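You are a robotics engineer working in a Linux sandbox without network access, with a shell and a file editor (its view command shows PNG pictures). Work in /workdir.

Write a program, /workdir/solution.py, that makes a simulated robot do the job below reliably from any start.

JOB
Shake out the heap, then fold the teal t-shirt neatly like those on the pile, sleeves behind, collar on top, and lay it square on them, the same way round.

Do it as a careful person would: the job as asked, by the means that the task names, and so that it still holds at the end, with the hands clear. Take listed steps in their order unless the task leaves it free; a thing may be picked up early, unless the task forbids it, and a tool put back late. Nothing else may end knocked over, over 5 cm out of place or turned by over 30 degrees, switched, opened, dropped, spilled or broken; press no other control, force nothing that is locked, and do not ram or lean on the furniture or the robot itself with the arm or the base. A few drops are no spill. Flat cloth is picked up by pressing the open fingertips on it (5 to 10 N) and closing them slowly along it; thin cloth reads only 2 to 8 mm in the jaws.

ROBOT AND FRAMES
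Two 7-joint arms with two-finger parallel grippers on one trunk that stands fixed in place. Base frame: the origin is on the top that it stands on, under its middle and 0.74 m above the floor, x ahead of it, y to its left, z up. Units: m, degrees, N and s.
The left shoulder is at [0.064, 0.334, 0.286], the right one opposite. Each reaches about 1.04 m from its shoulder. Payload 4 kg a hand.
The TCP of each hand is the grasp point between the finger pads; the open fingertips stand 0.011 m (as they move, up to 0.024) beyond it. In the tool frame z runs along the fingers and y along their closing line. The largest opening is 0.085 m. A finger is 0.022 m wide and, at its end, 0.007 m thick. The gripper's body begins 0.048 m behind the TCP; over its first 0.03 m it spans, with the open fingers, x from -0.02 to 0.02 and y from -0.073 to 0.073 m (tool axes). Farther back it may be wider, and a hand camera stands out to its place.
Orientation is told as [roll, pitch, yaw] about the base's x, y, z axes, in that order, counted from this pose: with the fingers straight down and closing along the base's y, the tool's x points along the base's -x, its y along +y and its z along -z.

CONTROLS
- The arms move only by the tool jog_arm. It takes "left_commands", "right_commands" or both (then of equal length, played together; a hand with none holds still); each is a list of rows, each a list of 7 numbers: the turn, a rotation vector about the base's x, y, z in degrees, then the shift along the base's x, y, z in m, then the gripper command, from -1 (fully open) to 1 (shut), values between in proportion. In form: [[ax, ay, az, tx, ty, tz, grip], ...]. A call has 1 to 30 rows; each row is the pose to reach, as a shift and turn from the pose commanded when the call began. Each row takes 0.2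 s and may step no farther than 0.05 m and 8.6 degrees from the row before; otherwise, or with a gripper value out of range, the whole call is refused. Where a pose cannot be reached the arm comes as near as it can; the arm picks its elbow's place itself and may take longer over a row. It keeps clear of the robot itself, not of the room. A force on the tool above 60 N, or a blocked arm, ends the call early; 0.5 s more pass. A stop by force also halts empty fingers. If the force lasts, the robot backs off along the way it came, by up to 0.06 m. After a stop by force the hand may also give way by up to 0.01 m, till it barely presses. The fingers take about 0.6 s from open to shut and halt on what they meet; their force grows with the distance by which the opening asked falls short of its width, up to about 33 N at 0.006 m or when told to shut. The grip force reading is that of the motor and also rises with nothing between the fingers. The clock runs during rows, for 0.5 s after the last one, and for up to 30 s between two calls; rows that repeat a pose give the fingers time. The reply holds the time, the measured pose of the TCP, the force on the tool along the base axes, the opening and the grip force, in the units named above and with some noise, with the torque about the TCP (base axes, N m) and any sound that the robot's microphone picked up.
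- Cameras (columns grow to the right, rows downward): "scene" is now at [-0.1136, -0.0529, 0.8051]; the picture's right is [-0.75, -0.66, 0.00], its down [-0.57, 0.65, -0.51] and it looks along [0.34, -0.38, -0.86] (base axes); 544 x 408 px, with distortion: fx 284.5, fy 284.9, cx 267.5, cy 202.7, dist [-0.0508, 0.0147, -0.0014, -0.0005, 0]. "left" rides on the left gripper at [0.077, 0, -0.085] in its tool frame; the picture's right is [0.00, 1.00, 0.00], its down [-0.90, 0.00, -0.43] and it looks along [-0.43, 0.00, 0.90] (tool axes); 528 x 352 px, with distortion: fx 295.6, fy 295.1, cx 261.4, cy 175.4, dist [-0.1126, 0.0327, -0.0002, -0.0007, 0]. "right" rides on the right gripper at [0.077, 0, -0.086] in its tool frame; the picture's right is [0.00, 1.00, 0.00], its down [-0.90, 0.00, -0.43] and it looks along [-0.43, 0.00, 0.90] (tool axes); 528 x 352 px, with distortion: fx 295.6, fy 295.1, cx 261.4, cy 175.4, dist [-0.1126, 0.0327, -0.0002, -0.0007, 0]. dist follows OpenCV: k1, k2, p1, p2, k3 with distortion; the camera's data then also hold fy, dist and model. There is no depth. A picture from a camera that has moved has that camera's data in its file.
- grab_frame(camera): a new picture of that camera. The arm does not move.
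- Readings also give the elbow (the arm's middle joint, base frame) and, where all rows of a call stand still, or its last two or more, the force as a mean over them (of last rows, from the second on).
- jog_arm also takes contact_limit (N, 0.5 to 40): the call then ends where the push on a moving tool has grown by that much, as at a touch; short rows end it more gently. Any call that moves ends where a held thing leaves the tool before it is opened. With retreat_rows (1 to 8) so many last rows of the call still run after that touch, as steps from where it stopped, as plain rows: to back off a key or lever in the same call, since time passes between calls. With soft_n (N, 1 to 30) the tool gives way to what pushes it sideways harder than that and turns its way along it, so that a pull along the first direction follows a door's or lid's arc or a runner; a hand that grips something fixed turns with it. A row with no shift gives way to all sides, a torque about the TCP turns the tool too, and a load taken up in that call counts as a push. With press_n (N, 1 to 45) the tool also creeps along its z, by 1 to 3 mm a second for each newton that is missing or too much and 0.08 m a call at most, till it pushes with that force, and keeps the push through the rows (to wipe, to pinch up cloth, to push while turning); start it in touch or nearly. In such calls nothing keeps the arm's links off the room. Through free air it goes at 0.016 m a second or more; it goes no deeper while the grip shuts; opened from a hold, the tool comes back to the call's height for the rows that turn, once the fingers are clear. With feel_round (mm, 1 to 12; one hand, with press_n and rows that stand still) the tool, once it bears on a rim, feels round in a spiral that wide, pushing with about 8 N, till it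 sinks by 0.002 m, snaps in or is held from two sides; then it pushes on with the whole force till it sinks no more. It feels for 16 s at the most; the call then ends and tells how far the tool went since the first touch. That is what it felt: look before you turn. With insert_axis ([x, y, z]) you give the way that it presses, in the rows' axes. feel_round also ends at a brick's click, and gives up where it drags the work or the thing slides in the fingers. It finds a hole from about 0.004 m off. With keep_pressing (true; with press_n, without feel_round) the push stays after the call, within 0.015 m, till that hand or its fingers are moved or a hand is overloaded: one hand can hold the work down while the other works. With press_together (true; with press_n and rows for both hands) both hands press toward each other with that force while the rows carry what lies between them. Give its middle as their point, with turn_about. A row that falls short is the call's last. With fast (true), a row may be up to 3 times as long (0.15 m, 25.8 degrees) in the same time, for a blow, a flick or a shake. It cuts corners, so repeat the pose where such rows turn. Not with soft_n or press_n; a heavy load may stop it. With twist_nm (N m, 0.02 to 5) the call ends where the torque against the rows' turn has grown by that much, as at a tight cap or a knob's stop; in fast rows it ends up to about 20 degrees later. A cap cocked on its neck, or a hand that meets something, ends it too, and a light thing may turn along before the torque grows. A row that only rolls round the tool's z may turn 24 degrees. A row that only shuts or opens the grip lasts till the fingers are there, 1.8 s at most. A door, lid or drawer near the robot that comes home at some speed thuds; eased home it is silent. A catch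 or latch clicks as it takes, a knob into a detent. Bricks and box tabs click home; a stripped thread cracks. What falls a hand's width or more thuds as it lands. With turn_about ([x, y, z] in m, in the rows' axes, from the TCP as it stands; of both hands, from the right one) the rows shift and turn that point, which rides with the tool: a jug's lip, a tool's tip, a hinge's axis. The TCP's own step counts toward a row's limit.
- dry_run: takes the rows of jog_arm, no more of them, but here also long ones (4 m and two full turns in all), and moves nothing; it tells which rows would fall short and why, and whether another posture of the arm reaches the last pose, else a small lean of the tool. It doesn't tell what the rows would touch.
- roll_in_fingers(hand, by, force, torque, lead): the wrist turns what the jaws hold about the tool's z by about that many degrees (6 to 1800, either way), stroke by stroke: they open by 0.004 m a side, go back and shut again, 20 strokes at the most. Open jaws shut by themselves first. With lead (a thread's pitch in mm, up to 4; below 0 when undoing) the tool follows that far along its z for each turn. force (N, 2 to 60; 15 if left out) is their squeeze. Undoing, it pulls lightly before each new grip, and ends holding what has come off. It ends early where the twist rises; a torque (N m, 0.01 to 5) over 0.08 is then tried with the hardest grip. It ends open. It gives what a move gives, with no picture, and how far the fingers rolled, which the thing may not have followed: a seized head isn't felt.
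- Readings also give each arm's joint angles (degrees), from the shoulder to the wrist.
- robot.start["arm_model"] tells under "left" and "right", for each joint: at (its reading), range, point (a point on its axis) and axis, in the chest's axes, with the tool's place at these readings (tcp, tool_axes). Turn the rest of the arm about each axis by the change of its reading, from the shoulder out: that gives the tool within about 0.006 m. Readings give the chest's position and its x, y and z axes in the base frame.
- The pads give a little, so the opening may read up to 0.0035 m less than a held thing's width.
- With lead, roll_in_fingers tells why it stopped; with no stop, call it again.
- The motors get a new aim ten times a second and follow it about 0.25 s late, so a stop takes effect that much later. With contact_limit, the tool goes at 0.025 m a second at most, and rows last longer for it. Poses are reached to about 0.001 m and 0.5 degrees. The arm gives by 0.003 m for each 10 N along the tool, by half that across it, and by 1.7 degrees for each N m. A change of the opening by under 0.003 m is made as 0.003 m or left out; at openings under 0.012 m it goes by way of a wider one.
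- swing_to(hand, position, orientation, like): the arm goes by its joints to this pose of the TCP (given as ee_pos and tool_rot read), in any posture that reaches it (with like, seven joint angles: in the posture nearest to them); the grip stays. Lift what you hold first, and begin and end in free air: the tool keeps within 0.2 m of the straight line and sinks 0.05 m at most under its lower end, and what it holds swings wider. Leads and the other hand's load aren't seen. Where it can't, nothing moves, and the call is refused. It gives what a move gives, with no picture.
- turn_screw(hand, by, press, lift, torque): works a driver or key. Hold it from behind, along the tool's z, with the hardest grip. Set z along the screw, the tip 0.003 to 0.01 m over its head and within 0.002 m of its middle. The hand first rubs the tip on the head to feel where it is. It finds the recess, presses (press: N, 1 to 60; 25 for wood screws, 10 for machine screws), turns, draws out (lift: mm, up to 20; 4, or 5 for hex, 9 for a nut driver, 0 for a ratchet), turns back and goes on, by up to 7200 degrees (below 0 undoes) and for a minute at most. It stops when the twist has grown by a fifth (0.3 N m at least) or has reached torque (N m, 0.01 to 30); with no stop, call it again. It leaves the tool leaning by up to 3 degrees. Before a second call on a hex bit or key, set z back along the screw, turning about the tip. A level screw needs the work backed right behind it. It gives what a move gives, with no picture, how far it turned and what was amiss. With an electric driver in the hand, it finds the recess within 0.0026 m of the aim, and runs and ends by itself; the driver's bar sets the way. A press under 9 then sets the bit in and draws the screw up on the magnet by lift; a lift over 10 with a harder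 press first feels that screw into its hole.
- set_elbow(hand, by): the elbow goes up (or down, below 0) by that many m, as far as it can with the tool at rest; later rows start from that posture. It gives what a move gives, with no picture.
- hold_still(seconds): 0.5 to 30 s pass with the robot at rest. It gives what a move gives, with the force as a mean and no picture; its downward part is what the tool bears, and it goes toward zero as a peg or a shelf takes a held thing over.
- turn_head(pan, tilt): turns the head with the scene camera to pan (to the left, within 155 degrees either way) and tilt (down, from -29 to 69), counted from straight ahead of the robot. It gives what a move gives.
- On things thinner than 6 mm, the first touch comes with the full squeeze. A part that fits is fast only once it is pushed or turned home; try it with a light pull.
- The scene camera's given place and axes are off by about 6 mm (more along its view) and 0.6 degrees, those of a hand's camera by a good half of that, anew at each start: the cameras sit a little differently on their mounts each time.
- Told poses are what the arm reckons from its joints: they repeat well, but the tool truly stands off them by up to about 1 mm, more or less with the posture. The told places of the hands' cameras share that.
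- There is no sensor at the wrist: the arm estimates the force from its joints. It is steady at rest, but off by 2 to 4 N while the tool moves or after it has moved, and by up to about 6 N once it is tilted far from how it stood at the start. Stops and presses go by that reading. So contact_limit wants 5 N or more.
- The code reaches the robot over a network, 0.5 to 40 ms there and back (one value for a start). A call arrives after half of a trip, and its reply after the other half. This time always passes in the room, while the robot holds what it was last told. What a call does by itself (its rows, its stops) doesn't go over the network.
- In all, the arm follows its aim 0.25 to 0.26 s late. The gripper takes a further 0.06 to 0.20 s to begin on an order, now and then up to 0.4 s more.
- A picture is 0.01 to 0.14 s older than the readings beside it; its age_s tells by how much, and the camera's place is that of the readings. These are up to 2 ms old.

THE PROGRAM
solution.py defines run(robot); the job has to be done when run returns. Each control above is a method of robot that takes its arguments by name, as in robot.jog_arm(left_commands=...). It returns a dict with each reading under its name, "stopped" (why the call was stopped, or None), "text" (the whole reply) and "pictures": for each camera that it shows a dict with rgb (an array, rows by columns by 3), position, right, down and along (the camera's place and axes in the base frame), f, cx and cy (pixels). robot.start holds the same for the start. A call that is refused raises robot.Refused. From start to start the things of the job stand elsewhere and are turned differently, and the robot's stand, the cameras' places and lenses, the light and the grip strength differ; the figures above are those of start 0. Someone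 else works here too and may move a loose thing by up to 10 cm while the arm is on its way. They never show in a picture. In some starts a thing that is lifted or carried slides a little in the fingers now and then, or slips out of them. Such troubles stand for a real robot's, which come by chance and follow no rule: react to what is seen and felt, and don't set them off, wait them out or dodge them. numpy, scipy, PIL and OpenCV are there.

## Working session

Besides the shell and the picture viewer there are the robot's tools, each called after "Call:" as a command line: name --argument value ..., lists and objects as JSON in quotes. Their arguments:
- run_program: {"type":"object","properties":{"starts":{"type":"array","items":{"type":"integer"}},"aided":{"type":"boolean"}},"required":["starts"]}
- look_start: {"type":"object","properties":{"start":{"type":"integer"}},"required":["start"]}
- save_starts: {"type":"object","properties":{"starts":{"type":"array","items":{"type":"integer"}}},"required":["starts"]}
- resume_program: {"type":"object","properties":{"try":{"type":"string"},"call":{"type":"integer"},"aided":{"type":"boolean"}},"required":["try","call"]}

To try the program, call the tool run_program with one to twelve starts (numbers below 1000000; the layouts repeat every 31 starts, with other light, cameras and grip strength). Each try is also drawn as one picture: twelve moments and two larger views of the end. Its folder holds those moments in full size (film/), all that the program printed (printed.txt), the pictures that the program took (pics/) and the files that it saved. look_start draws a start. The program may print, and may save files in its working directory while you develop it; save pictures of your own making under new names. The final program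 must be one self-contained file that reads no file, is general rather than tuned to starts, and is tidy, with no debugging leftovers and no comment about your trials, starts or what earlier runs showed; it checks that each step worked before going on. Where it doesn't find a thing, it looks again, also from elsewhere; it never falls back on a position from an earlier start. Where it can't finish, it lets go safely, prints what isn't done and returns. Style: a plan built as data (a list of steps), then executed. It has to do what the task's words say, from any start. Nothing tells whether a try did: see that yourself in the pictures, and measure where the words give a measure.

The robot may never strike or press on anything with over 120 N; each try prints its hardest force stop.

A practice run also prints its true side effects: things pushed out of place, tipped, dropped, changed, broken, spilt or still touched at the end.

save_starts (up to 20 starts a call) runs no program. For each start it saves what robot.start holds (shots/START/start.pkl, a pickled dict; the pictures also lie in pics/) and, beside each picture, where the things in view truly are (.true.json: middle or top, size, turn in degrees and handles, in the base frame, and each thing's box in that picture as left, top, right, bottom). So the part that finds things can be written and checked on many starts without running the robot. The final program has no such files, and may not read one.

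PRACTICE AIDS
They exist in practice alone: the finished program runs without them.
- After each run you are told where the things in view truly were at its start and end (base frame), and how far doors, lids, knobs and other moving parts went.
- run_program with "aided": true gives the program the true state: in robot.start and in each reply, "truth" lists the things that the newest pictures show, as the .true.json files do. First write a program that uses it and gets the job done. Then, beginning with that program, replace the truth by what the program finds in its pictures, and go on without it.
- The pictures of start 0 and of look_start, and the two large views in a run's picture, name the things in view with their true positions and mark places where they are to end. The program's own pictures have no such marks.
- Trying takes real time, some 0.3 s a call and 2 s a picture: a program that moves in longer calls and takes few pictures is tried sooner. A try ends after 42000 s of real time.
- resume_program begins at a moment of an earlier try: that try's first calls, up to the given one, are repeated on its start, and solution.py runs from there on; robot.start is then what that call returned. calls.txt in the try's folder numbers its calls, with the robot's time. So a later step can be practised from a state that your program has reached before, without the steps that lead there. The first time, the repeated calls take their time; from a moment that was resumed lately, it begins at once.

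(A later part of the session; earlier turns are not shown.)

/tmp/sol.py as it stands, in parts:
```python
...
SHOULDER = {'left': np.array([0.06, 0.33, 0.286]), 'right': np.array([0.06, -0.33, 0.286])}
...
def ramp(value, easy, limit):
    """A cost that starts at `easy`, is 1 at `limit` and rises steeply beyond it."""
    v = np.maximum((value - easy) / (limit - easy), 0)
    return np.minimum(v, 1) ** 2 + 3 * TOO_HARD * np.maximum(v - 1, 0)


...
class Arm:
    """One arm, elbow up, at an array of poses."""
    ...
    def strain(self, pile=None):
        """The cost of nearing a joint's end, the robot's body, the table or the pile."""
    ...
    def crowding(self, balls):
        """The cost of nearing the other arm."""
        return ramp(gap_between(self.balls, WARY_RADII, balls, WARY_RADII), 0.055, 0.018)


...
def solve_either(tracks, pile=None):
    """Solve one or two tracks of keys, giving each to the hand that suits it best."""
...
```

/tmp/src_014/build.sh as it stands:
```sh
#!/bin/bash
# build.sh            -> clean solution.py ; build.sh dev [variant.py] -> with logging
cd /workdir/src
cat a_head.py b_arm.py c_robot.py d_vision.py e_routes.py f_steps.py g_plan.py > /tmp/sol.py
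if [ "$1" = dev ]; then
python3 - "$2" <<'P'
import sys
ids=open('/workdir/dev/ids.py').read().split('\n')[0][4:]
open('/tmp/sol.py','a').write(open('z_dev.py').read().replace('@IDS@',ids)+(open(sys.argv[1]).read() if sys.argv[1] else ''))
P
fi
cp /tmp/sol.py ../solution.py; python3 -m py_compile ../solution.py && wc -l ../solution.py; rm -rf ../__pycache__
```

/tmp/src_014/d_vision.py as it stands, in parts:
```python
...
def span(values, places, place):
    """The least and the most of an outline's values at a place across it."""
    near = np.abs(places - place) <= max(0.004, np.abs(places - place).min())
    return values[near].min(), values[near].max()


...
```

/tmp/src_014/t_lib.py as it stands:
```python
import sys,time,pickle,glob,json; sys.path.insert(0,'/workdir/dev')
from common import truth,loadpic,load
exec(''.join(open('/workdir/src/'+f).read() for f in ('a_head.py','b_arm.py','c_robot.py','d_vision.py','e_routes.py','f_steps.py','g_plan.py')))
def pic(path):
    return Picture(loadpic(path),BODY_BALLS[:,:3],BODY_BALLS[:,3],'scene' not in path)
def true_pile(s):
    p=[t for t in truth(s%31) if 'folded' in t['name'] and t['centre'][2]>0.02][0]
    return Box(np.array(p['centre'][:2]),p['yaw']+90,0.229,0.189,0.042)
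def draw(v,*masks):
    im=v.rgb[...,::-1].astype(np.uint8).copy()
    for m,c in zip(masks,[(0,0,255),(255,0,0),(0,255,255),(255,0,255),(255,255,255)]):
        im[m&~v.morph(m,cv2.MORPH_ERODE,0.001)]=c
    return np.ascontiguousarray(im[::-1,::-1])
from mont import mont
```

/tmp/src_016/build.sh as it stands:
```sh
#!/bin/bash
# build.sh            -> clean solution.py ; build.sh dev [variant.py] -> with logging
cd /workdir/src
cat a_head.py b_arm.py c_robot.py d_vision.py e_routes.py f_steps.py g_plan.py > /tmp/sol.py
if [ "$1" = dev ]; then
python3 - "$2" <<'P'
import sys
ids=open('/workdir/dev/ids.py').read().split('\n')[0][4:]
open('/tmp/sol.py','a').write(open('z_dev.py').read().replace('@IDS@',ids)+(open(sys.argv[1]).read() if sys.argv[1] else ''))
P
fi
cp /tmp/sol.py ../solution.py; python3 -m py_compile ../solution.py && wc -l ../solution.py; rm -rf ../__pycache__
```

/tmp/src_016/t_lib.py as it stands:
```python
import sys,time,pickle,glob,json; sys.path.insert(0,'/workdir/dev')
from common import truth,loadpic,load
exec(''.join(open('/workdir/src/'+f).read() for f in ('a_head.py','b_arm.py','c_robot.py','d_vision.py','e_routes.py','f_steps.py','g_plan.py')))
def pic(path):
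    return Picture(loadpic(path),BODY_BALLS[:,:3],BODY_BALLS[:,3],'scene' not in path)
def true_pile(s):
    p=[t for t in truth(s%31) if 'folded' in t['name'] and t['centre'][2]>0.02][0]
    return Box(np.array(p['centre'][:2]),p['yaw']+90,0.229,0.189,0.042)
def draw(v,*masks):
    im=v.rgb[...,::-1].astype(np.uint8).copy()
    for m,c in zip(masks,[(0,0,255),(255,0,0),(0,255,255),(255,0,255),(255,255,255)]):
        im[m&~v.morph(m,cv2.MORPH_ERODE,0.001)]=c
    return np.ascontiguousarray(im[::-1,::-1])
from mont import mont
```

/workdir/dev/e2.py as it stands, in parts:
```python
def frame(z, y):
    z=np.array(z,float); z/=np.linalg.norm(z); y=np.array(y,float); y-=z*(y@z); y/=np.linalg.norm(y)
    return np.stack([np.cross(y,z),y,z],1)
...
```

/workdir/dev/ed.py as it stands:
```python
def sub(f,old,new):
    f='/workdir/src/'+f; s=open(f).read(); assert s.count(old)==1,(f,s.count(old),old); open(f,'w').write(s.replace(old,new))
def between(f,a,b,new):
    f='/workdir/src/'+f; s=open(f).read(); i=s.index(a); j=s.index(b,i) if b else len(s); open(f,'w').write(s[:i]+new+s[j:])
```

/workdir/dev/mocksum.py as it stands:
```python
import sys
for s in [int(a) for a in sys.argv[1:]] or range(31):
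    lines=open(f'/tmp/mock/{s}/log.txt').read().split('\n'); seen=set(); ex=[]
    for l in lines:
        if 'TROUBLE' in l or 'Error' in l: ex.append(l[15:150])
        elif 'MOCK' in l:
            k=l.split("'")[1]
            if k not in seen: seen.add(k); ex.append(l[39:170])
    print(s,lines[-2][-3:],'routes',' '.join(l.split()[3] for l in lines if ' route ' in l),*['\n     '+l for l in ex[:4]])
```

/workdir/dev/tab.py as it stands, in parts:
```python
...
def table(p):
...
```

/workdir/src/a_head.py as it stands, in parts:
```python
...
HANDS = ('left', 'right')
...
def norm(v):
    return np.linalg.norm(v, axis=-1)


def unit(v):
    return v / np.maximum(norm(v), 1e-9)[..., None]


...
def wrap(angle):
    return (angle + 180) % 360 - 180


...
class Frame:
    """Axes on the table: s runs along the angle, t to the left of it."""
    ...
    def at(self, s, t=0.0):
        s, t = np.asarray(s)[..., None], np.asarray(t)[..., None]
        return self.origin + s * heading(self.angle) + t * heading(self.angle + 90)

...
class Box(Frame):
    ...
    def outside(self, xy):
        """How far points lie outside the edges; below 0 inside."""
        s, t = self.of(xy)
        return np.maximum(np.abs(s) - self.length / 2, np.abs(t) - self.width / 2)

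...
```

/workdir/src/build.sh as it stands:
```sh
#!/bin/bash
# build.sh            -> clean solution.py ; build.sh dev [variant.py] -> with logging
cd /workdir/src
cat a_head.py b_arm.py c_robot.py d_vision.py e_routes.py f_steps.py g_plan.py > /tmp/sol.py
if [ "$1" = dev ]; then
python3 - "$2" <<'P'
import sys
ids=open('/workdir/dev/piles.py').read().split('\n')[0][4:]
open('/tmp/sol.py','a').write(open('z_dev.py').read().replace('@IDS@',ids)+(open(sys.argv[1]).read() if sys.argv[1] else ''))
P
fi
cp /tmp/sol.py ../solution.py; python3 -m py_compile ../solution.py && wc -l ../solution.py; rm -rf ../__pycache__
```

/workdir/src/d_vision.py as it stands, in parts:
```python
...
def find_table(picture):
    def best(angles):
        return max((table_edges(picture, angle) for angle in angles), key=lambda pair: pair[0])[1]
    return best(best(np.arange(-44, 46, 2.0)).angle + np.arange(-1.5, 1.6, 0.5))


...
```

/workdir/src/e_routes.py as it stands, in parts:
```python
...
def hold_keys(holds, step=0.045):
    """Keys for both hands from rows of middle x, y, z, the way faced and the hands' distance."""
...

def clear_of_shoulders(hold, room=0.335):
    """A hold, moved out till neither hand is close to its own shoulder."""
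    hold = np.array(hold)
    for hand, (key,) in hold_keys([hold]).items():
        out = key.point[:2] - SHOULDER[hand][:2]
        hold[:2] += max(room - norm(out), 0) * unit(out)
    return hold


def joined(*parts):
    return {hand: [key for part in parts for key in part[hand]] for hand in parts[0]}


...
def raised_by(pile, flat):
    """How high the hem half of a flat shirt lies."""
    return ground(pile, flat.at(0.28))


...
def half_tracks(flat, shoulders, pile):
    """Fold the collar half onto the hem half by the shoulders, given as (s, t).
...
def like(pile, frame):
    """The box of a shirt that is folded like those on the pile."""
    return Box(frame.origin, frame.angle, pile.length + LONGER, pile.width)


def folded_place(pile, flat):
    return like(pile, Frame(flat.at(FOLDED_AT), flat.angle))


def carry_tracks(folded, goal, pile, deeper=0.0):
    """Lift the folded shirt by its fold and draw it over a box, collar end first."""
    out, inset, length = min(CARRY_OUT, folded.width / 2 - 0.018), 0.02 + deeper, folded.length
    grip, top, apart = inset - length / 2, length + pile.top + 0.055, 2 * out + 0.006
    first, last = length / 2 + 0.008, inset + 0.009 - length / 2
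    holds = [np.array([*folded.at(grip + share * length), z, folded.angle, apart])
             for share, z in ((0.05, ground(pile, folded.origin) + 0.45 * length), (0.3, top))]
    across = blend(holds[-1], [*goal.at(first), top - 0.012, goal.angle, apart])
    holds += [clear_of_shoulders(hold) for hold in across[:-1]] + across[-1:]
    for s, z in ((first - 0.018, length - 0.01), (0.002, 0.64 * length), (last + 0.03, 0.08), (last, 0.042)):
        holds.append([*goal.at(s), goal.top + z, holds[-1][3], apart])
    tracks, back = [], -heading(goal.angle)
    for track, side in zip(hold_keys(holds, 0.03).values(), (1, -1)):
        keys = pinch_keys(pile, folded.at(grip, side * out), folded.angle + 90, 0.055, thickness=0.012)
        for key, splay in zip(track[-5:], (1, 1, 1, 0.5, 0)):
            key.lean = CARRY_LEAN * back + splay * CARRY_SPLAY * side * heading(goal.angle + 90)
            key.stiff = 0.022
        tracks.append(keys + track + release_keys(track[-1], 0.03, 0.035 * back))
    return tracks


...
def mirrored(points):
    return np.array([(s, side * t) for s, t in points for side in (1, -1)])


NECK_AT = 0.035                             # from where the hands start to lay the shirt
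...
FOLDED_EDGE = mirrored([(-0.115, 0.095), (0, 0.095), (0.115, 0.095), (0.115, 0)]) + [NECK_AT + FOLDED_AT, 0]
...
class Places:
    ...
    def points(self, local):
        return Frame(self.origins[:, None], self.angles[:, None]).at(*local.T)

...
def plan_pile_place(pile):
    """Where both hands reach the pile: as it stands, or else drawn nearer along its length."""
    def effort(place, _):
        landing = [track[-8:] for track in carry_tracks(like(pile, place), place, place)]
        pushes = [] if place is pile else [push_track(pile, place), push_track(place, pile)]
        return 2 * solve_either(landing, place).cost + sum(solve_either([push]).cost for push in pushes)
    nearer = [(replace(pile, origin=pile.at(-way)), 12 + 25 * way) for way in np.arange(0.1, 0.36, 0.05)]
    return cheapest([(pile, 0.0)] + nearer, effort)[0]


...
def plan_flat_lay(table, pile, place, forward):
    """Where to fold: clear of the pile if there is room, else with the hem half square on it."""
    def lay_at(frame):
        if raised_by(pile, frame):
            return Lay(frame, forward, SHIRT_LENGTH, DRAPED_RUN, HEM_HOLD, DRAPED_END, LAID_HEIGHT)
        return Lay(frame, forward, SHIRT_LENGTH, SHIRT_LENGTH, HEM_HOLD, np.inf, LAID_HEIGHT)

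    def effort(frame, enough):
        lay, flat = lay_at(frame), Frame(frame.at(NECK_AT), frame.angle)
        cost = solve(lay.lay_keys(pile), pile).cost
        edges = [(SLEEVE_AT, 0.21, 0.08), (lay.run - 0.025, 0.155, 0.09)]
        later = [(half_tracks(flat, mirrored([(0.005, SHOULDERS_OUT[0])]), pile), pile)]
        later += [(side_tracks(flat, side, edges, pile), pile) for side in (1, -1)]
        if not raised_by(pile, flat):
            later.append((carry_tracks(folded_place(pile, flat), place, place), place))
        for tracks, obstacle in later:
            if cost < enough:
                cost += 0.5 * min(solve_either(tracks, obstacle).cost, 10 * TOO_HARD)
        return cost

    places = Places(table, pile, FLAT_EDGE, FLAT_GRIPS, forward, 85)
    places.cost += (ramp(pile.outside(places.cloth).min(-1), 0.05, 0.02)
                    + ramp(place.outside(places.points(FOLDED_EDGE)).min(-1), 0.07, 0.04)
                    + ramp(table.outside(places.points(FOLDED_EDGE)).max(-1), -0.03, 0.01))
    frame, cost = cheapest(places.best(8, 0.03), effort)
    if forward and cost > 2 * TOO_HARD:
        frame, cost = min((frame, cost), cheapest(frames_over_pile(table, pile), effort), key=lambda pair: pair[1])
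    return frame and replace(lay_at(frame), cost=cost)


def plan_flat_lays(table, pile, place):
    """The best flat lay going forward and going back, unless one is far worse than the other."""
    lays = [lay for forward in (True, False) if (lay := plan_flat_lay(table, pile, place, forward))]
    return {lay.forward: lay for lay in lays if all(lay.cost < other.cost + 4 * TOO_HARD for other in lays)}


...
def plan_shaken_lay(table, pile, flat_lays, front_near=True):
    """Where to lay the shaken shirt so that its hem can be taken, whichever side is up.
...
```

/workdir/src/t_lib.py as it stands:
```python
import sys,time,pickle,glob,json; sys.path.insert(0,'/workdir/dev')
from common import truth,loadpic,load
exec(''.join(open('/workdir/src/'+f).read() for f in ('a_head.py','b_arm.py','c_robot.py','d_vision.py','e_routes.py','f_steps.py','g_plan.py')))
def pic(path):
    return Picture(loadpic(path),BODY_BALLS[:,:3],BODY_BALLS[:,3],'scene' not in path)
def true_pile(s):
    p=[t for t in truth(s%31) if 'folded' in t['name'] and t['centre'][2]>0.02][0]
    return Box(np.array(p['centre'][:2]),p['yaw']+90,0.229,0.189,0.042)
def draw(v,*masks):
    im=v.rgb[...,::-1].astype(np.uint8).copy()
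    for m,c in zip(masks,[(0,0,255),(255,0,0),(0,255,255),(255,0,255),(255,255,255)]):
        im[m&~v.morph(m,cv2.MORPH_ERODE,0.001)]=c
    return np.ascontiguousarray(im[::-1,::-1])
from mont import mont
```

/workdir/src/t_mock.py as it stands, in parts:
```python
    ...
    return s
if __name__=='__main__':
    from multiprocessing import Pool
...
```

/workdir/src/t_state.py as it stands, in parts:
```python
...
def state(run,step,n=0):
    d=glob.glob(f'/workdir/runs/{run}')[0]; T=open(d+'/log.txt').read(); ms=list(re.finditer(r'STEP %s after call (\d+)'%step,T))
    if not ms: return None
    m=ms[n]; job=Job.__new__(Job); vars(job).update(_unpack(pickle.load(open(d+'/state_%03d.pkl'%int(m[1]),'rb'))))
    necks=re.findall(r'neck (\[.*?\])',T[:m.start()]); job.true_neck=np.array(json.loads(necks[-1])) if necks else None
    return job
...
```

```bash
cd /workdir/src; cat > /tmp/a.py <<'E'
from t_state import *
from t_mock import terms
import t_lib
j=state('028_start370','stack'); print(j.folded,j.pile)
for way in (0,0.1,0.15):
    pl=replace(j.pile,origin=j.pile.at(-way))
    r=solve_either(carry_tracks(j.folded,pl,pl),pl); print(way,r.cost)
    if way<0.15:
      A={h:Arm(h,p) for h,p in r.poses.items()}
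      for i in range(len(r.poses['left'])):
        print(i,*['%s %s %s %.1f'%(h[0],r.poses[h][i,:3].round(2),r.poses[h][i,3:].round(),A[h].strain(pl)[i]) for h in HANDS],'crowd %.1f'%A['left'].crowding(A['right'].balls)[i],'span %.3f'%A['left'].span[i])
E
OMP_NUM_THREADS=1 OPENBLAS_NUM_THREADS=1 PYTHONPATH=.:../dev:$PYTHONPATH python3 /tmp/a.py; for r in 341 369 360; do grep -E "lays" ../runs/028_start$r/log.txt | head -1 | cut -c15-260;  grep -A1 "STEP stack" ../runs/028_start$r/log.txt | grep route; done
```

```text
Box(origin=array([0.26910774, 0.02802628]), angle=np.float64(132.03913344944837), length=np.float64(0.23834376403746962), width=np.float64(0.15305630480002583), top=0.0) Box(origin=array([ 0.21832748, -0.52383926]), angle=np.float64(-133.20646675439696), length=np.float64(0.21758761627034123), width=np.float64(0.1855257722175041), top=np.float64(0.043095349291890864))
0 70.8188384101174
0 l [ 0.38 -0.01  0.17] [222.  18.  16.] 0.0 r [ 0.29 -0.08  0.17] [252.  -4. -11.] 0.5 crowd 0.3 span 0.513
1 l [ 0.38 -0.01  0.04] [222.  18.  16.] 0.0 r [ 0.29 -0.08  0.04] [252.  -4. -11.] 0.7 crowd 0.3 span 0.487
2 l [0.37 0.   0.11] [222.  26.  23.] 0.1 r [ 0.28 -0.08  0.11] [252.   5. -10.] 0.4 crowd 0.0 span 0.500
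3 l [0.33 0.05 0.34] [222.  26.  23.] 0.1 r [ 0.24 -0.03  0.34] [252.   5. -10.] 0.8 crowd 0.0 span 0.534
4 l [ 0.29 -0.06  0.33] [241.  17.  31.] 0.0 r [ 0.23 -0.17  0.33] [271.   8.  -8.] 0.0 crowd 0.0 span 0.492
5 l [ 0.32 -0.11  0.33] [260.  23.  27.] 0.0 r [ 0.29 -0.24  0.33] [290.   4. -10.] 0.0 crowd 0.0 span 0.565
6 l [ 0.39 -0.27  0.33] [279.  13.  33.] 0.0 r [ 0.41 -0.39  0.33] [309.  -1. -11.] 0.0 crowd 0.0 span 0.649
7 l [ 0.25 -0.61  0.33] [298.   2.  50.] 40.2 r [ 0.31 -0.71  0.33] [328.  -9.   6.] 0.0 crowd 0.0 span 0.751
8 l [ 0.1  -0.56  0.32] [317.  30.  61.] 0.0 r [ 0.17 -0.65  0.32] [347.  13.  16.] 0.0 crowd 0.8 span 0.658
9 l [ 0.11 -0.55  0.27] [317.  30.  61.] 0.0 r [ 0.18 -0.64  0.27] [347.  13.  16.] 0.0 crowd 0.4 span 0.639
10 l [ 0.18 -0.47  0.2 ] [317.  20.  50.] 0.0 r [ 0.26 -0.57  0.2 ] [347.  25.  -3.] 0.0 crowd 0.0 span 0.604
11 l [ 0.21 -0.43  0.12] [317.   2.  40.] 0.0 r [ 0.3  -0.52  0.12] [347.  18.   4.] 0.0 crowd 0.0 span 0.579
12 l [ 0.23 -0.4   0.09] [317.   0.  44.] 0.0 r [ 0.32 -0.5   0.09] [347.  10.  11.] 0.0 crowd 0.0 span 0.533
13 l [ 0.23 -0.4   0.09] [317.   0.  44.] 0.0 r [ 0.32 -0.5   0.09] [347.  10.  11.] 0.0 crowd 0.0 span 0.533
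14 l [ 0.26 -0.38  0.09] [317.   0.  44.] 0.0 r [ 0.35 -0.47  0.09] [347.  10.  11.] 0.0 crowd 0.0 span 0.518
15 l [ 0.26 -0.38  0.23] [317.   0.  44.] 0.0 r [ 0.35 -0.47  0.23] [347.  10.  11.] 0.0 crowd 0.0 span 0.540
0.1 23.53333379314597
0 l [ 0.38 -0.01  0.17] [222.  18.  16.] 0.0 r [ 0.29 -0.08  0.17] [252.  -4. -11.] 0.5 crowd 0.3 span 0.513
1 l [ 0.38 -0.01  0.04] [222.  18.  16.] 0.0 r [ 0.29 -0.08  0.04] [252.  -4. -11.] 0.7 crowd 0.3 span 0.487
2 l [0.37 0.   0.11] [222.  26.  23.] 0.1 r [ 0.28 -0.08  0.11] [252.   5. -10.] 0.4 crowd 0.0 span 0.500
3 l [0.33 0.05 0.34] [222.  11.  33.] 0.1 r [ 0.24 -0.03  0.34] [252.   5. -10.] 0.8 crowd 0.0 span 0.459
4 l [ 0.29 -0.07  0.33] [246.  14.  32.] 0.0 r [ 0.24 -0.19  0.33] [276.   9.  -7.] 0.0 crowd 0.0 span 0.488
5 l [ 0.34 -0.14  0.33] [269.  18.  30.] 0.0 r [ 0.34 -0.27  0.33] [299.   5. -10.] 0.0 crowd 0.0 span 0.569
6 l [ 0.39 -0.38  0.33] [293.   4.  35.] 0.4 r [ 0.44 -0.49  0.33] [323.  -7.  -9.] 0.0 crowd 0.0 span 0.694
7 l [ 0.16 -0.49  0.32] [317.  20.  50.] 0.0 r [ 0.24 -0.58  0.32] [347.  14.  -0.] 0.0 crowd 0.4 span 0.646
8 l [ 0.18 -0.48  0.27] [317.  20.  50.] 0.0 r [ 0.25 -0.57  0.27] [347.  14.  -0.] 0.0 crowd 0.2 span 0.623
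9 l [ 0.25 -0.4   0.2 ] [317.  11.  41.] 0.0 r [ 0.33 -0.49  0.2 ] [347.  25.  -3.] 0.0 crowd 0.0 span 0.591
10 l [ 0.28 -0.36  0.12] [317.   2.  40.] 0.0 r [ 0.37 -0.45  0.12] [347.  18.   4.] 0.0 crowd 0.0 span 0.537
11 l [ 0.3  -0.33  0.09] [317.   0.  44.] 0.0 r [ 0.39 -0.43  0.09] [347.  10.  11.] 0.0 crowd 0.0 span 0.494
12 l [ 0.3  -0.33  0.09] [317.   0.  44.] 0.0 r [ 0.39 -0.43  0.09] [347.  10.  11.] 0.0 crowd 0.0 span 0.494
13 l [ 0.32 -0.31  0.09] [317.   0.  44.] 0.0 r [ 0.42 -0.4   0.09] [347.  10.  11.] 0.0 crowd 0.0 span 0.485
14 l [ 0.32 -0.31  0.23] [317.   0.  44.] 0.0 r [ 0.42 -0.4   0.23] [347.  10.  11.] 0.0 crowd 0.0 span 0.509
0.15 21.92173418481591
  lays {True: ([0.207, 0.097], -51.809, True, 0.43, 85.244), False: ([0.541, -0.328], 128.191, False, 0.43, 29.726), 'shaken': ([0.264, -0.138], 48.191, True, 0.29, 11.471)} place [0.242, -0.563]
 343.5  2397    route 44.7 r at [0.318, -0.078] yaw 244 lean 12/22 l at [0.393, 0.009] yaw 244 lean 24/71
  lays {True: ([0.164, 0.032], -31.268, True, 0.43, 63.879), False: ([0.581, -0.281], 138.732, False, 0.43, 26.428), 'shaken': ([0.275, 0.068], -51.268, True, 0.29, 14.865)} place [0.287, -0.555]
 329.0  2320    route 35.6 r at [0.282, -0.079] yaw 251 lean 12/35 l at [0.348, 0.021] yaw 251 lean 18/71
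 393.4  2794    route 20.5 r at [0.387, -0.531] yaw -45 lean 6/25 l at [0.302, -0.446] yaw -75 lean 30/68
  lays {True: ([0.156, 0.132], -39.222, True, 0.43, 32.554), False: ([0.66, -0.146], 170.778, False, 0.43, 22.521), 'shaken': ([0.265, -0.117], 10.778, True, 0.29, 12.845)} place [0.301, -0.403]
 323.4  1867    route 15.1 r at [0.314, -0.163] yaw 258 lean 6/22 l at [0.338, -0.046] yaw 258 lean 24/42
 702.4  4026    route 13.9 r at [0.322, -0.137] yaw 272 lean 12/25 l at [0.318, -0.017] yaw 272 lean 24/44
 763.4  4261    route 13.7 r at [0.399, -0.382] yaw -48 lean 12/18 l at [0.319, -0.293] yaw -48 lean 24/44
```

```bash
cd /workdir/src; cat > /tmp/e.py <<'E'
from ed import *
between('e_routes.py',"def clear_of_shoulders(","def joined",'''def within_reach(hold, least=0.335, most=0.9):
    """A hold, moved till it is neither close to a shoulder nor far from one."""
    hold = np.array(hold)
    for hand, (key,) in hold_keys([hold]).items():
        out = key.point[:2] - SHOULDER[hand][:2]
        hold[:2] += max(least - norm(out), 0) * unit(out)
    for shoulder in SHOULDER.values():
        out = hold[:2] - shoulder[:2]
        hold[:2] -= max(norm(out) - most, 0) * unit(out)
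    return hold


''')
sub('e_routes.py',"[clear_of_shoulders(hold) for","[within_reach(hold) for")
sub('e_routes.py',"12 + 25 * way","2 + 25 * way")
sub('e_routes.py',"""                    + ramp(table.outside(places.points(FOLDED_EDGE)).max(-1), -0.03, 0.01))""","""                    + ramp(table.outside(places.points(FOLDED_EDGE)).max(-1), -0.03, 0.01)
                    + ramp(np.abs(wrap(places.angles - pile.angle)), 110, 135))""")
E
PYTHONPATH=.:../dev:$PYTHONPATH python3 /tmp/e.py
cat > t_plan.py <<'E'
from t_lib import *
def world(s):
    return find_table(pic(glob.glob(f'/workdir/shots/{s}/pics/*scene.png')[0])),replace(true_pile(s),length=0.22,width=0.185)
def show(l): return '-' if not l else '%s %4.0f %s %3.0f'%(l.frame.origin.round(2),wrap(l.frame.angle),'F' if l.forward else 'B',l.cost)
def one(s):
    t=time.process_time(); table,pile=world(s); place=plan_pile_place(pile)
    fl=plan_flat_lays(table,pile,place); sh=plan_shaken_lay(table,pile,fl)
    def parts(l):
        if not l: return ''
        flat=Frame(l.frame.at(NECK_AT),l.frame.angle); fp=folded_place(pile,flat) if not raised_by(pile,flat) else like(pile,pile)
        return ' half %d carry %d'%(solve_either(half_tracks(flat,mirrored([(0.005,0.057)]),pile),pile).cost,solve_either(carry_tracks(fp,place,place),place).cost)
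    return '%2d %4.0f d %.2f | %s | %s | %s | %.0fs'%(s,wrap(pile.angle),norm(place.origin-pile.origin),*[show(fl.get(k))+parts(fl.get(k)) for k in (True,False)],show(sh),time.process_time()-t)
if __name__=='__main__':
    from multiprocessing import Pool
    for l in Pool(2).imap(one,[int(a) for a in sys.argv[1:]] or (0,15,19,28,29,30,14,5,7,8,9,10,12,13,17,20,22,23,24,25,27,1,2,3,4,6,11,16,18,21,26)): print(l,flush=True)
E
OMP_NUM_THREADS=1 OPENBLAS_NUM_THREADS=1 PYTHONPATH=.:../dev:$PYTHONPATH timeout 570 python3 t_plan.py
```

```text
 0 -142 d 0.20 | [0.16 0.03]  -32 F  56 half 10 carry 86 | [ 0.54 -0.33]  128 B  27 half 18 carry 20 | [ 0.26 -0.17]   48 F  11 | 48s
15 -123 d 0.15 | [0.17 0.04]  -33 F  23 half 10 carry 24 | [ 0.64 -0.15]  167 B  21 half 10 carry 13 | [ 0.25 -0.13]   17 F   8 | 60s
19 -139 d 0.00 | [0.12 0.02]  -19 F  67 half 8 carry 113 | [ 0.66 -0.15]  171 B  26 half 11 carry 19 | [ 0.27 -0.13]   51 F  14 | 53s
28 -132 d 0.20 | [0.14 0.  ]  -22 F  65 half 7 carry 104 | [ 0.65 -0.16]  168 B  21 half 10 carry 11 | [0.27 0.08]  -52 F  16 | 54s
29 -133 d 0.10 | [0.11 0.06]  -33 F  55 half 16 carry 84 | [ 0.61 -0.31]  147 B  26 half 20 carry 16 | [ 0.26 -0.16]   47 F  13 | 52s
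30 -134 d 0.00 | [0.13 0.05]  -24 F  49 half 8 carry 79 | [0.6  0.17] -144 B  20 half 13 carry 11 | [0.22 0.12]  -24 F  21 | 45s
14   -1 d 0.00 | [0.09 0.01]    9 F  20 half 7 carry 9 | [ 0.57 -0.11]  139 B  55 half 13 carry 53 | [0.33 0.19]  -71 F   9 | 36s
 5  -90 d 0.00 | [ 0.16 -0.04]   20 F  18 half 6 carry 17 | [0.6  0.24] -140 B  18 half 12 carry 11 | [ 0.22 -0.02]   20 F   6 | 50s
 7  -84 d 0.00 | [0.07 0.  ]   16 F  21 half 10 carry 14 | [0.65 0.24] -154 B  22 half 14 carry 14 | [0.25 0.22]  -34 F   8 | 45s
 8  -91 d 0.00 | [ 0.08 -0.01]   19 F  21 half 10 carry 14 | [0.58 0.3 ] -141 B  24 half 19 carry 13 | [0.26 0.19]  -21 F   9 | 43s
 9  -75 d 0.00 | [0.07 0.05]    5 F  24 half 9 carry 12 | [0.55 0.34] -135 B  23 half 18 carry 11 | [0.25 0.22]  -25 F   9 | 40s
10  -89 d 0.00 | [0.07 0.04]   11 F  22 half 10 carry 14 | [0.56 0.31] -139 B  24 half 19 carry 14 | [0.25 0.18]  -19 F   9 | 41s
12  -87 d 0.00 | [ 0.11 -0.01]   23 F  19 half 9 carry 14 | [0.68 0.24] -157 B  21 half 13 carry 13 | [0.27 0.01]   -7 F   8 | 42s
13  -89 d 0.00 | [ 0.13 -0.05]   21 F  18 half 8 carry 16 | [0.61 0.26] -139 B  19 half 15 carry 10 | [0.27 0.04]   11 F   7 | 41s
17  -94 d 0.00 | [ 0.08 -0.01]   16 F  21 half 9 carry 15 | [0.69 0.17] -164 B  19 half 13 carry 11 | [0.24 0.06]    6 F   8 | 41s
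20  -81 d 0.00 | [0.06 0.02]    9 F  24 half 13 carry 13 | [0.64 0.21] -161 B  24 half 11 carry 14 | [0.28 0.16]  -61 F   9 | 41s
22  -82 d 0.00 | [0.08 0.05]    8 F  23 half 8 carry 13 | [0.68 0.21] -162 B  22 half 12 carry 12 | [0.26 0.22]  -22 F  10 | 48s
23  -96 d 0.00 | [ 0.08 -0.01]   14 F  21 half 9 carry 14 | [0.64 0.17] -166 B  22 half 10 carry 13 | [0.26 0.21]  -26 F   8 | 42s
24  -84 d 0.00 | [ 0.1  -0.02]   16 F  19 half 8 carry 14 | [0.7  0.19] -164 B  20 half 11 carry 12 | [0.28 0.2 ]  -24 F   8 | 47s
25  -87 d 0.00 | [ 0.07 -0.01]   13 F  21 half 10 carry 13 | [0.6  0.27] -147 B  23 half 19 carry 13 | [0.24 0.2 ]  -47 F   9 | 46s
27  -82 d 0.00 | [ 0.11 -0.05]   28 F  18 half 10 carry 14 | [0.59 0.26] -142 B  22 half 16 carry 14 | [0.23 0.11]  -32 F   9 | 46s
 1  -47 d 0.00 | [0.18 0.08]  -47 F  18 half 12 carry 10 | - | [0.21 0.08]  -47 F   8 | 11s
 2  -48 d 0.00 | [0.19 0.04]  -45 F  23 half 13 carry 11 | - | [ 0.18 -0.28]   32 F   9 | 13s
 3  -36 d 0.00 | [0.11 0.09]  -36 F  20 half 16 carry 11 | - | [0.13 0.05]  -36 F  12 | 14s
 4  -38 d 0.00 | [0.2  0.03]  -38 F  22 half 13 carry 10 | - | [ 0.17 -0.26]   32 F  10 | 14s
 6  -46 d 0.00 | [0.2  0.11]  -43 F  18 half 12 carry 9 | - | [0.2  0.07]  -36 F   6 | 8s
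11  -45 d 0.00 | [0.14 0.04]  -45 F  20 half 14 carry 13 | - | [0.14 0.01]  -35 F  11 | 15s
16  -52 d 0.00 | [0.2  0.09]  -49 F  21 half 11 carry 10 | - | [0.16 0.04]  -32 F   7 | 12s
18  -47 d 0.00 | [0.19 0.08]  -44 F  23 half 12 carry 9 | - | [0.19 0.05]  -37 F   8 | 11s
21  -34 d 0.00 | [0.18 0.03]  -34 F  20 half 12 carry 10 | - | [ 0.19 -0.  ]  -34 F   9 | 13s
26  -37 d 0.00 | [0.14 0.05]  -37 F  18 half 12 carry 11 | - | [0.13 0.01]  -27 F   8 | 15s
```

```bash
cd /workdir/src; echo "_CAP[0]=800" > v17.py; ./build.sh dev v17.py; OMP_NUM_THREADS=1 OPENBLAS_NUM_THREADS=1 timeout 570 python3 t_mock.py 14 0 16 29 28 3 >/dev/null; python3 ../dev/mocksum.py 14 0 16 29 28 3
```

```text
1999 ../solution.py
14 END routes 0.0 5.3 4.7 10.6 3.2 7.0 10.0
0 END routes 0.0 10.7 6.2 1.6 1.2 27.3 0.0 20.7 0.0 
     [13.6, 0.0, 0.1], 0, 1, 'half', 'span 0.73 bend 84 twist 107 rad 0.71 body 0.017 own 0.615 low 0.178')
16 END routes 0.0 12.2 4.6 0.4 0.2 8.6 10.1 
     [0.4, 9.0, 0.0], 1, 15, 'shake', 'span 0.37 bend 31 twist -33 rad 0.36 body 0.008 own 0.237 low 0.092')
29 END routes 0.5 4.1 7.9 1.2 0.5 19.5 0.0 15.8 0.0
28 END routes 0.0 13.0 6.1 0.6 0.4 14.0 0.0 15.4 0.0
3 END routes 0.0 11.6 7.9 0.2 0.4 15.6 11.4
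```

Call:
run_program --starts '[386,401,400,388,372,387,391,402,377,381,375,374]'

```text
start 386: the program ran to its end; ended at 416 s after 134 calls; force stops 0; side effects: none; picture: runs/029_start386/film.png
truly, at the start (base frame, m): teal t-shirt middle [0.206, 0.43, 0.031], its own corners (two of the hem, then the upper outer ends) [[0.128, 0.426, 0.001], [0.201, 0.433, 0.002], [0.253, 0.327, 0.001], [0.154, 0.507, 0.001]], the middle of its top edge [0.29, 0.403, 0.005], 20% lying open; folded teal t-shirt middle [0.476, 0.386, 0.031], turned -91.0 degrees; folded teal t-shirt middle [0.474, 0.376, 0.01], turned -93.0 degrees; green rinsing cup middle [0.45, -0.285, 0.03], turned -90.0 degrees; red class paint pot middle [0.38, -0.292, 0.022], turned -90.0 degrees
truly, at the end (base frame, m): teal t-shirt middle [0.466, 0.382, 0.055], its own corners (two of the hem, then the upper outer ends) [[0.56, 0.408, 0.05], [0.531, 0.354, 0.05], [0.476, 0.36, 0.046], [0.52, 0.346, 0.06]], the middle of its top edge [0.588, 0.379, 0.047], 28% lying open; class tray middle [0.445, -0.462, 0.01], turned -90.0 degrees; folded teal t-shirt middle [0.476, 0.386, 0.031], turned -91.0 degrees; folded teal t-shirt middle [0.474, 0.376, 0.01], turned -93.0 degrees; red class paint pot middle [0.38, -0.292, 0.022], turned -90.0 degrees; white class paint pot middle [0.32, -0.292, 0.022], turned -90.0 degrees; green rinsing cup middle [0.45, -0.285, 0.03], turned -90.0 degrees; black class paint pot middle [0.26, -0.292, 0.022], turned -90.0 degrees; blue class paint pot middle [0.2, -0.292, 0.022], turned -90.0 degrees; yellow class paint pot middle [0.14, -0.292, 0.022], turned -90.0 degrees

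start 401: the program ran to its end; ended at 409 s after 140 calls; force stops 0; side effects: none; picture: runs/029_start401/film.png
truly, at the start (base frame, m): teal t-shirt middle [0.423, -0.352, 0.031], its own corners (two of the hem, then the upper outer ends) [[0.486, -0.305, 0.001], [0.429, -0.351, 0.002], [0.327, -0.293, 0.001], [0.509, -0.387, 0.001]], the middle of its top edge [0.339, -0.376, 0.005], 21% lying open; folded teal t-shirt middle [0.217, -0.526, 0.031], turned 137.0 degrees; folded teal t-shirt middle [0.212, -0.52, 0.01], turned 134.0 degrees
truly, at the end (base frame, m): teal t-shirt middle [0.224, -0.503, 0.057], its own corners (two of the hem, then the upper outer ends) [[0.204, -0.549, 0.045], [0.177, -0.512, 0.043], [0.209, -0.55, 0.049], [0.193, -0.515, 0.066]], the middle of its top edge [0.133, -0.6, 0.042], 27% lying open; folded teal t-shirt middle [0.225, -0.528, 0.031], turned 140.0 degrees; folded teal t-shirt middle [0.218, -0.527, 0.01], turned 138.0 degrees

start 400: the program ran to its end; ended at 419 s after 144 calls; force stops 0; side effects: none; picture: runs/029_start400/film.png
truly, at the start (base frame, m): teal t-shirt middle [0.52, -0.374, 0.031], its own corners (two of the hem, then the upper outer ends) [[0.541, -0.299, 0.001], [0.524, -0.37, 0.002], [0.407, -0.385, 0.001], [0.61, -0.351, 0.001]], the middle of its top edge [0.467, -0.444, 0.005], 21% lying open; folded teal t-shirt middle [0.286, -0.557, 0.031], turned 138.0 degrees; folded teal t-shirt middle [0.281, -0.553, 0.01], turned 136.0 degrees
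truly, at the end (base frame, m): teal t-shirt middle [0.289, -0.551, 0.056], its own corners (two of the hem, then the upper outer ends) [[0.275, -0.633, 0.049], [0.255, -0.591, 0.049], [0.286, -0.582, 0.049], [0.268, -0.54, 0.064]], the middle of its top edge [0.221, -0.652, 0.039], 26% lying open; folded teal t-shirt middle [0.294, -0.562, 0.031], turned 145.0 degrees; folded teal t-shirt middle [0.295, -0.561, 0.01], turned 143.0 degrees

start 388: the program ran to its end; ended at 827 s after 315 calls; force stops 0; side effects: none; picture: runs/029_start388/film.png
truly, at the start (base frame, m): teal t-shirt middle [0.142, 0.108, 0.031], its own corners (two of the hem, then the upper outer ends) [[0.086, 0.162, 0.001], [0.141, 0.114, 0.002], [0.099, 0.003, 0.001], [0.164, 0.198, 0.001]], the middle of its top edge [0.179, 0.028, 0.005], 20% lying open; folded teal t-shirt middle [0.372, -0.097, 0.031], turned -142.0 degrees; folded teal t-shirt middle [0.36, -0.106, 0.01], turned -145.0 degrees
truly, at the end (base frame, m): teal t-shirt middle [0.382, -0.073, 0.022], its own corners (two of the hem, then the upper outer ends) [[0.553, -0.11, 0.018], [0.348, -0.312, 0.015], [0.187, -0.039, 0.017], [0.45, 0.082, -0.011]], the middle of its top edge [0.293, 0.102, 0.002], 68% lying open

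start 372: the program ran to its end; ended at 409 s after 141 calls; force stops 0; side effects: none; picture: runs/029_start372/film.png
truly, at the start (base frame, m): teal t-shirt middle [0.439, -0.367, 0.031], its own corners (two of the hem, then the upper outer ends) [[0.467, -0.294, 0.001], [0.444, -0.363, 0.002], [0.326, -0.368, 0.001], [0.531, -0.352, 0.001]], the middle of its top edge [0.38, -0.432, 0.005], 21% lying open; folded teal t-shirt middle [0.241, -0.564, 0.031], turned 128.0 degrees; folded teal t-shirt middle [0.233, -0.552, 0.01], turned 125.0 degrees
truly, at the end (base frame, m): teal t-shirt middle [0.246, -0.554, 0.056], its own corners (two of the hem, then the upper outer ends) [[0.222, -0.607, 0.047], [0.194, -0.568, 0.048], [0.212, -0.601, 0.043], [0.211, -0.556, 0.065]], the middle of its top edge [0.163, -0.646, 0.038], 28% lying open; folded teal t-shirt middle [0.249, -0.567, 0.031], turned 132.0 degrees; folded teal t-shirt middle [0.251, -0.557, 0.01], turned 132.0 degrees

start 387: the program ran to its end; ended at 404 s after 139 calls; force stops 0; side effects: none; picture: runs/029_start387/film.png
truly, at the start (base frame, m): teal t-shirt middle [0.524, -0.39, 0.031], its own corners (two of the hem, then the upper outer ends) [[0.562, -0.321, 0.001], [0.529, -0.387, 0.002], [0.412, -0.375, 0.001], [0.617, -0.388, 0.001]], the middle of its top edge [0.457, -0.446, 0.005], 20% lying open; folded teal t-shirt middle [0.26, -0.516, 0.031], turned 147.0 degrees; folded teal t-shirt middle [0.257, -0.516, 0.01], turned 144.0 degrees
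truly, at the end (base frame, m): teal t-shirt middle [0.266, -0.503, 0.056], its own corners (two of the hem, then the upper outer ends) [[0.241, -0.579, 0.044], [0.203, -0.541, 0.048], [0.286, -0.568, 0.051], [0.239, -0.524, 0.058]], the middle of its top edge [0.209, -0.611, 0.042], 28% lying open; folded teal t-shirt middle [0.274, -0.518, 0.031], turned 153.0 degrees; folded teal t-shirt middle [0.27, -0.514, 0.01], turned 151.0 degrees

start 391: the program ran to its end; ended at 383 s after 133 calls; force stops 0; side effects: none; picture: runs/029_start391/film.png
truly, at the start (base frame, m): teal t-shirt middle [0.424, -0.28, 0.031], its own corners (two of the hem, then the upper outer ends) [[0.483, -0.229, 0.001], [0.429, -0.279, 0.002], [0.323, -0.228, 0.001], [0.512, -0.309, 0.001]], the middle of its top edge [0.341, -0.31, 0.005], 20% lying open; folded teal t-shirt middle [0.223, -0.47, 0.031], turned 131.0 degrees; folded teal t-shirt middle [0.216, -0.46, 0.01], turned 128.0 degrees
truly, at the end (base frame, m): teal t-shirt middle [0.223, -0.44, 0.056], its own corners (two of the hem, then the upper outer ends) [[0.19, -0.515, 0.047], [0.16, -0.437, 0.048], [0.192, -0.466, 0.055], [0.183, -0.446, 0.062]], the middle of its top edge [0.13, -0.516, 0.043], 28% lying open; folded teal t-shirt middle [0.223, -0.47, 0.031], turned 131.0 degrees; folded teal t-shirt middle [0.216, -0.46, 0.01], turned 128.0 degrees

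start 402: the program ran to its end; ended at 366 s after 132 calls; force stops 0; side effects: none; picture: runs/029_start402/film.png
truly, at the start (base frame, m): teal t-shirt middle [0.579, -0.302, 0.031], its own corners (two of the hem, then the upper outer ends) [[0.614, -0.233, 0.001], [0.584, -0.299, 0.002], [0.466, -0.292, 0.001], [0.672, -0.296, 0.001]], the middle of its top edge [0.514, -0.361, 0.005], 20% lying open; folded teal t-shirt middle [0.332, -0.432, 0.031], turned 136.0 degrees; folded teal t-shirt middle [0.327, -0.426, 0.01], turned 134.0 degrees
truly, at the end (base frame, m): teal t-shirt middle [0.344, -0.423, 0.055], its own corners (two of the hem, then the upper outer ends) [[0.338, -0.517, 0.046], [0.291, -0.438, 0.05], [0.304, -0.431, 0.05], [0.266, -0.43, 0.055]], the middle of its top edge [0.264, -0.518, 0.043], 28% lying open; folded teal t-shirt middle [0.332, -0.432, 0.031], turned 136.0 degrees; folded teal t-shirt middle [0.327, -0.426, 0.01], turned 134.0 degrees

start 377: the program ran to its end; ended at 401 s after 142 calls; force stops 0; side effects: none; picture: runs/029_start377/film.png
truly, at the start (base frame, m): teal t-shirt middle [0.587, 0.054, 0.031], its own corners (two of the hem, then the upper outer ends) [[0.573, 0.13, 0.001], [0.589, 0.059, 0.002], [0.491, -0.006, 0.001], [0.657, 0.114, 0.001]], the middle of its top edge [0.571, -0.033, 0.005], 21% lying open; folded teal t-shirt middle [0.596, -0.239, 0.031], turned 180.0 degrees; folded teal t-shirt middle [0.586, -0.238, 0.01], turned 177.0 degrees
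truly, at the end (base frame, m): teal t-shirt middle [0.597, -0.229, 0.055], its own corners (two of the hem, then the upper outer ends) [[0.636, -0.304, 0.047], [0.565, -0.293, 0.052], [0.639, -0.271, 0.052], [0.583, -0.308, 0.057]], the middle of its top edge [0.587, -0.348, 0.043], 28% lying open; folded teal t-shirt middle [0.596, -0.239, 0.031], turned 180.0 degrees; folded teal t-shirt middle [0.586, -0.238, 0.01], turned 177.0 degrees

start 381: the program ran to its end; ended at 371 s after 132 calls; force stops 0; side effects: none; picture: runs/029_start381/film.png
truly, at the start (base frame, m): teal t-shirt middle [0.508, 0.061, 0.031], its own corners (two of the hem, then the upper outer ends) [[0.5, 0.138, 0.001], [0.511, 0.066, 0.002], [0.407, 0.009, 0.001], [0.583, 0.115, 0.001]], the middle of its top edge [0.485, -0.024, 0.005], 21% lying open; folded teal t-shirt middle [0.451, -0.222, 0.031], turned -165.0 degrees; folded teal t-shirt middle [0.449, -0.224, 0.01], turned -168.0 degrees
truly, at the end (base frame, m): teal t-shirt middle [0.429, -0.212, 0.056], its own corners (two of the hem, then the upper outer ends) [[0.439, -0.283, 0.043], [0.405, -0.28, 0.045], [0.478, -0.247, 0.053], [0.405, -0.277, 0.062]], the middle of its top edge [0.46, -0.333, 0.043], 28% lying open; folded teal t-shirt middle [0.451, -0.222, 0.031], turned -165.0 degrees; folded teal t-shirt middle [0.449, -0.224, 0.01], turned -168.0 degrees

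start 375: the program ran to its end; ended at 806 s after 298 calls; force stops 0; side effects: none; picture: runs/029_start375/film.png
truly, at the start (base frame, m): teal t-shirt middle [0.18, 0.149, 0.031], its own corners (two of the hem, then the upper outer ends) [[0.12, 0.198, 0.001], [0.178, 0.155, 0.002], [0.147, 0.041, 0.001], [0.194, 0.241, 0.001]], the middle of its top edge [0.225, 0.073, 0.005], 20% lying open; folded teal t-shirt middle [0.32, -0.06, 0.031], turned -126.0 degrees; folded teal t-shirt middle [0.32, -0.063, 0.01], turned -129.0 degrees
truly, at the end (base frame, m): teal t-shirt middle [0.301, -0.081, 0.051], its own corners (two of the hem, then the upper outer ends) [[0.321, -0.135, 0.046], [0.229, -0.161, 0.034], [0.377, -0.114, 0.044], [0.325, -0.107, 0.062]], the middle of its top edge [0.389, -0.101, 0.061], 31% lying open; folded teal t-shirt middle [0.318, -0.059, 0.031], turned -128.0 degrees; folded teal t-shirt middle [0.32, -0.063, 0.01], turned -129.0 degrees

start 374: the program ran to its end; ended at 375 s after 137 calls; force stops 0; side effects: none; picture: runs/029_start374/film.png
truly, at the start (base frame, m): teal t-shirt middle [0.195, 0.06, 0.031], its own corners (two of the hem, then the upper outer ends) [[0.121, 0.085, 0.001], [0.191, 0.065, 0.002], [0.202, -0.053, 0.001], [0.176, 0.151, 0.001]], the middle of its top edge [0.263, 0.005, 0.005], 21% lying open; folded teal t-shirt middle [0.382, -0.15, 0.031], turned -138.0 degrees; folded teal t-shirt middle [0.372, -0.157, 0.01], turned -140.0 degrees
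truly, at the end (base frame, m): teal t-shirt middle [0.376, -0.144, 0.055], its own corners (two of the hem, then the upper outer ends) [[0.428, -0.161, 0.048], [0.359, -0.214, 0.045], [0.374, -0.221, 0.043], [0.401, -0.185, 0.052]], the middle of its top edge [0.474, -0.232, 0.032], 32% lying open; folded teal t-shirt middle [0.382, -0.15, 0.031], turned -138.0 degrees
```

```bash
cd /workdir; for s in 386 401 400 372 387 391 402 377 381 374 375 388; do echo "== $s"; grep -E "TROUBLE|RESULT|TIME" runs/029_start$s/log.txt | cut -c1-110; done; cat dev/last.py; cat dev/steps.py
```

```text
== 386
 399.8  2921    RESULT (0.004, -0.004, 0.0, -1.0, 0.151)
== 401
 372.2  2995    RESULT (0.016, 0.016, -0.016, -1.0, 0.128)
== 400
 390.5  3030    RESULT (0.013, 0.018, -0.005, 2.0, 0.132)
== 372
 378.0  2999    RESULT (0.013, 0.023, 0.004, 0.0, 0.111)
== 387
 368.4  3136    RESULT (0.012, 0.012, -0.014, -2.0, 0.119)
== 391
 366.8  3015    RESULT (0.019, 0.008, -0.018, -4.0, 0.12)
== 402
 351.5  2638    RESULT (0.011, 0.014, 0.01, 3.0, 0.131)
== 377
 388.5  2948    RESULT (0.015, 0.007, -0.005, 0.0, 0.111)
== 381
 359.2  2621    RESULT (0.016, -0.0, -0.012, 0.0, 0.118)
== 374
 364.0  3142    RESULT (0.015, 0.022, 0.016, 2.0, 0.173)
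== 375
 358.1  2767    RESULT (0.028, 0.026, 0.004, 1.0, 0.129)
 369.5  2776 TROUBLE something sticks out -> top l w0.0853 g0 z0.269 F[-0.1, -1.6, 0.7] r w0.0853 g0 z0.248 F[
 407.6  3171    RESULT (0.034, 0.002, -0.002, -3.0, 0.162)
 419.1  3179 TROUBLE something sticks out -> unstack l w0.0853 g0 z0.270 F[0.0, -1.6, -0.9] r w0.0853 g0 z0.24
 583.8  4670 TROUBLE the shirt doesn't lie flat -> shake l w0.0299 g0 z0.270 F[-0.8, -1.3, -0.5] r w0.0853 g0 
 773.0  5575 TROUBLE the left hand caught no cloth -> None l w0.0000 g25 z0.031 F[-0.1, -1.7, -1.2] r w0.0035 
 806.0  5964 TIME CAP
== 388
 357.3  2795    RESULT (0.03, 0.034, 0.0, 0.0, 0.153)
 365.8  2802 TROUBLE something sticks out -> top l w0.0299 g0 z0.270 F[0.0, -2.5, 1.6] r w0.0851 g0 z0.248 F[0
 400.4  3190    RESULT (0.046, 0.014, -0.002, -4.0, 0.146)
 408.3  3196 TROUBLE something sticks out -> unstack l w0.0297 g0 z0.270 F[-2.6, -2.6, 0.6] r w0.0847 g0 z0.24
 478.5  3899 TROUBLE the right hand caught no cloth -> None l w0.0044 g23 z0.030 F[-3.2, -1.8, 8.4] r w0.0000 
 518.6  4143 TROUBLE the right hand caught no cloth -> None l w0.0055 g14 z0.033 F[-0.8, -2.0, 2.3] r w0.0000 
 552.5  4256 TROUBLE the right hand caught no cloth -> None l w0.0073 g14 z0.029 F[-1.0, -1.4, 9.5] r w0.0000 
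 591.2  4374 TROUBLE the right hand caught no cloth -> None l w0.0053 g16 z0.029 F[-1.6, -3.8, 8.4] r w0.0000 
 722.5  5237 TROUBLE the shirt doesn't lie flat -> shake l w0.0847 g0 z0.454 F[-1.7, -1.7, 1.2] r w0.0299 g0 z
 826.5  5798 TIME CAP
"""last.py RUN starts... n=2 : the last n top views of each start, in a grid"""
import sys,glob,cv2,numpy as np
opts=dict(a.split('=') for a in sys.argv[1:] if '=' in a); args=[a for a in sys.argv[1:] if '=' not in a]
n=int(opts.get('n',2)); size=int(opts.get('size',200)); crop=int(opts.get('crop',100)); cols=int(opts.get('cols',8))
ims=[]
for a in args:
  for d in sorted(glob.glob(f'/workdir/runs/{a}*')):
    fs=sorted(glob.glob(d+'/v*.png'))
    if 'only' in opts: fs=[f for f in fs if any(k in f.split('/')[-1] for k in opts['only'].split(','))]
    fs=fs[-n:]
    for f in fs:
        im=cv2.imread(f); im=cv2.resize(im[crop:-crop,crop:-crop],(size,size),interpolation=cv2.INTER_AREA if size<im.shape[0]-2*crop else cv2.INTER_CUBIC)
        cv2.putText(im,d.split('/')[-1].replace('start','')+':'+f.split('/')[-1][1:-4],(2,12),0,0.42,(0,0,255),1); ims.append(im)
    ims+=[np.zeros((size,size,3),np.uint8)]*(n-len(fs))
ims+=[np.zeros((size,size,3),np.uint8)]*(-len(ims)%cols)
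cv2.imwrite('/workdir/pics/v.png',np.vstack([np.hstack(ims[i:i+cols]) for i in range(0,len(ims),cols)]))
"""steps.py 'runglob ...' [steps] [size] [crop]: one row per run, last view of each step (first pass)"""
import sys,glob,os,cv2,numpy as np
runs=[d for g in sys.argv[1].split() for d in sorted(glob.glob('/workdir/runs/'+g))]
steps=(sys.argv[2] if len(sys.argv)>2 else 'measure,leftside,rightside,trim,check').split(',')
size=int(sys.argv[3]) if len(sys.argv)>3 else 380; crop=int(sys.argv[4]) if len(sys.argv)>4 else 150
rows=[]
for d in runs:
    fs=sorted(glob.glob(d+'/v*.png')); end=[i for i,f in enumerate(fs) if 'check' in f]; fs=fs[:end[0]+1] if end else fs; row=[]
    for st in steps:
        f=[f for f in fs if st in os.path.basename(f)]
        if not f: row.append(np.zeros((size,size,3),np.uint8)); continue
        im=cv2.imread(f[-1]); c=len(im)//2; k=100 if st in('check','size') else crop; im=cv2.resize(im[c-k:c+k,c-k:c+k],(size,size),interpolation=cv2.INTER_CUBIC)
        cv2.putText(im,os.path.basename(d).replace('start','')+' '+os.path.basename(f[-1])[1:-4],(2,14),0,0.45,(0,0,255),1); row.append(im)
    rows.append(np.hstack(row))
cv2.imwrite('/workdir/pics/v.png',np.vstack(rows))
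```

```bash
cd /workdir; python3 dev/steps.py '029_start375 029_start388 029_start374' measure,rightside,trim,top,check 300 150; cp pics/v.png pics/v2.png; python3 dev/last.py 029 n=1 only=check size=340 crop=115 cols=4
```

```text
(no output)
```

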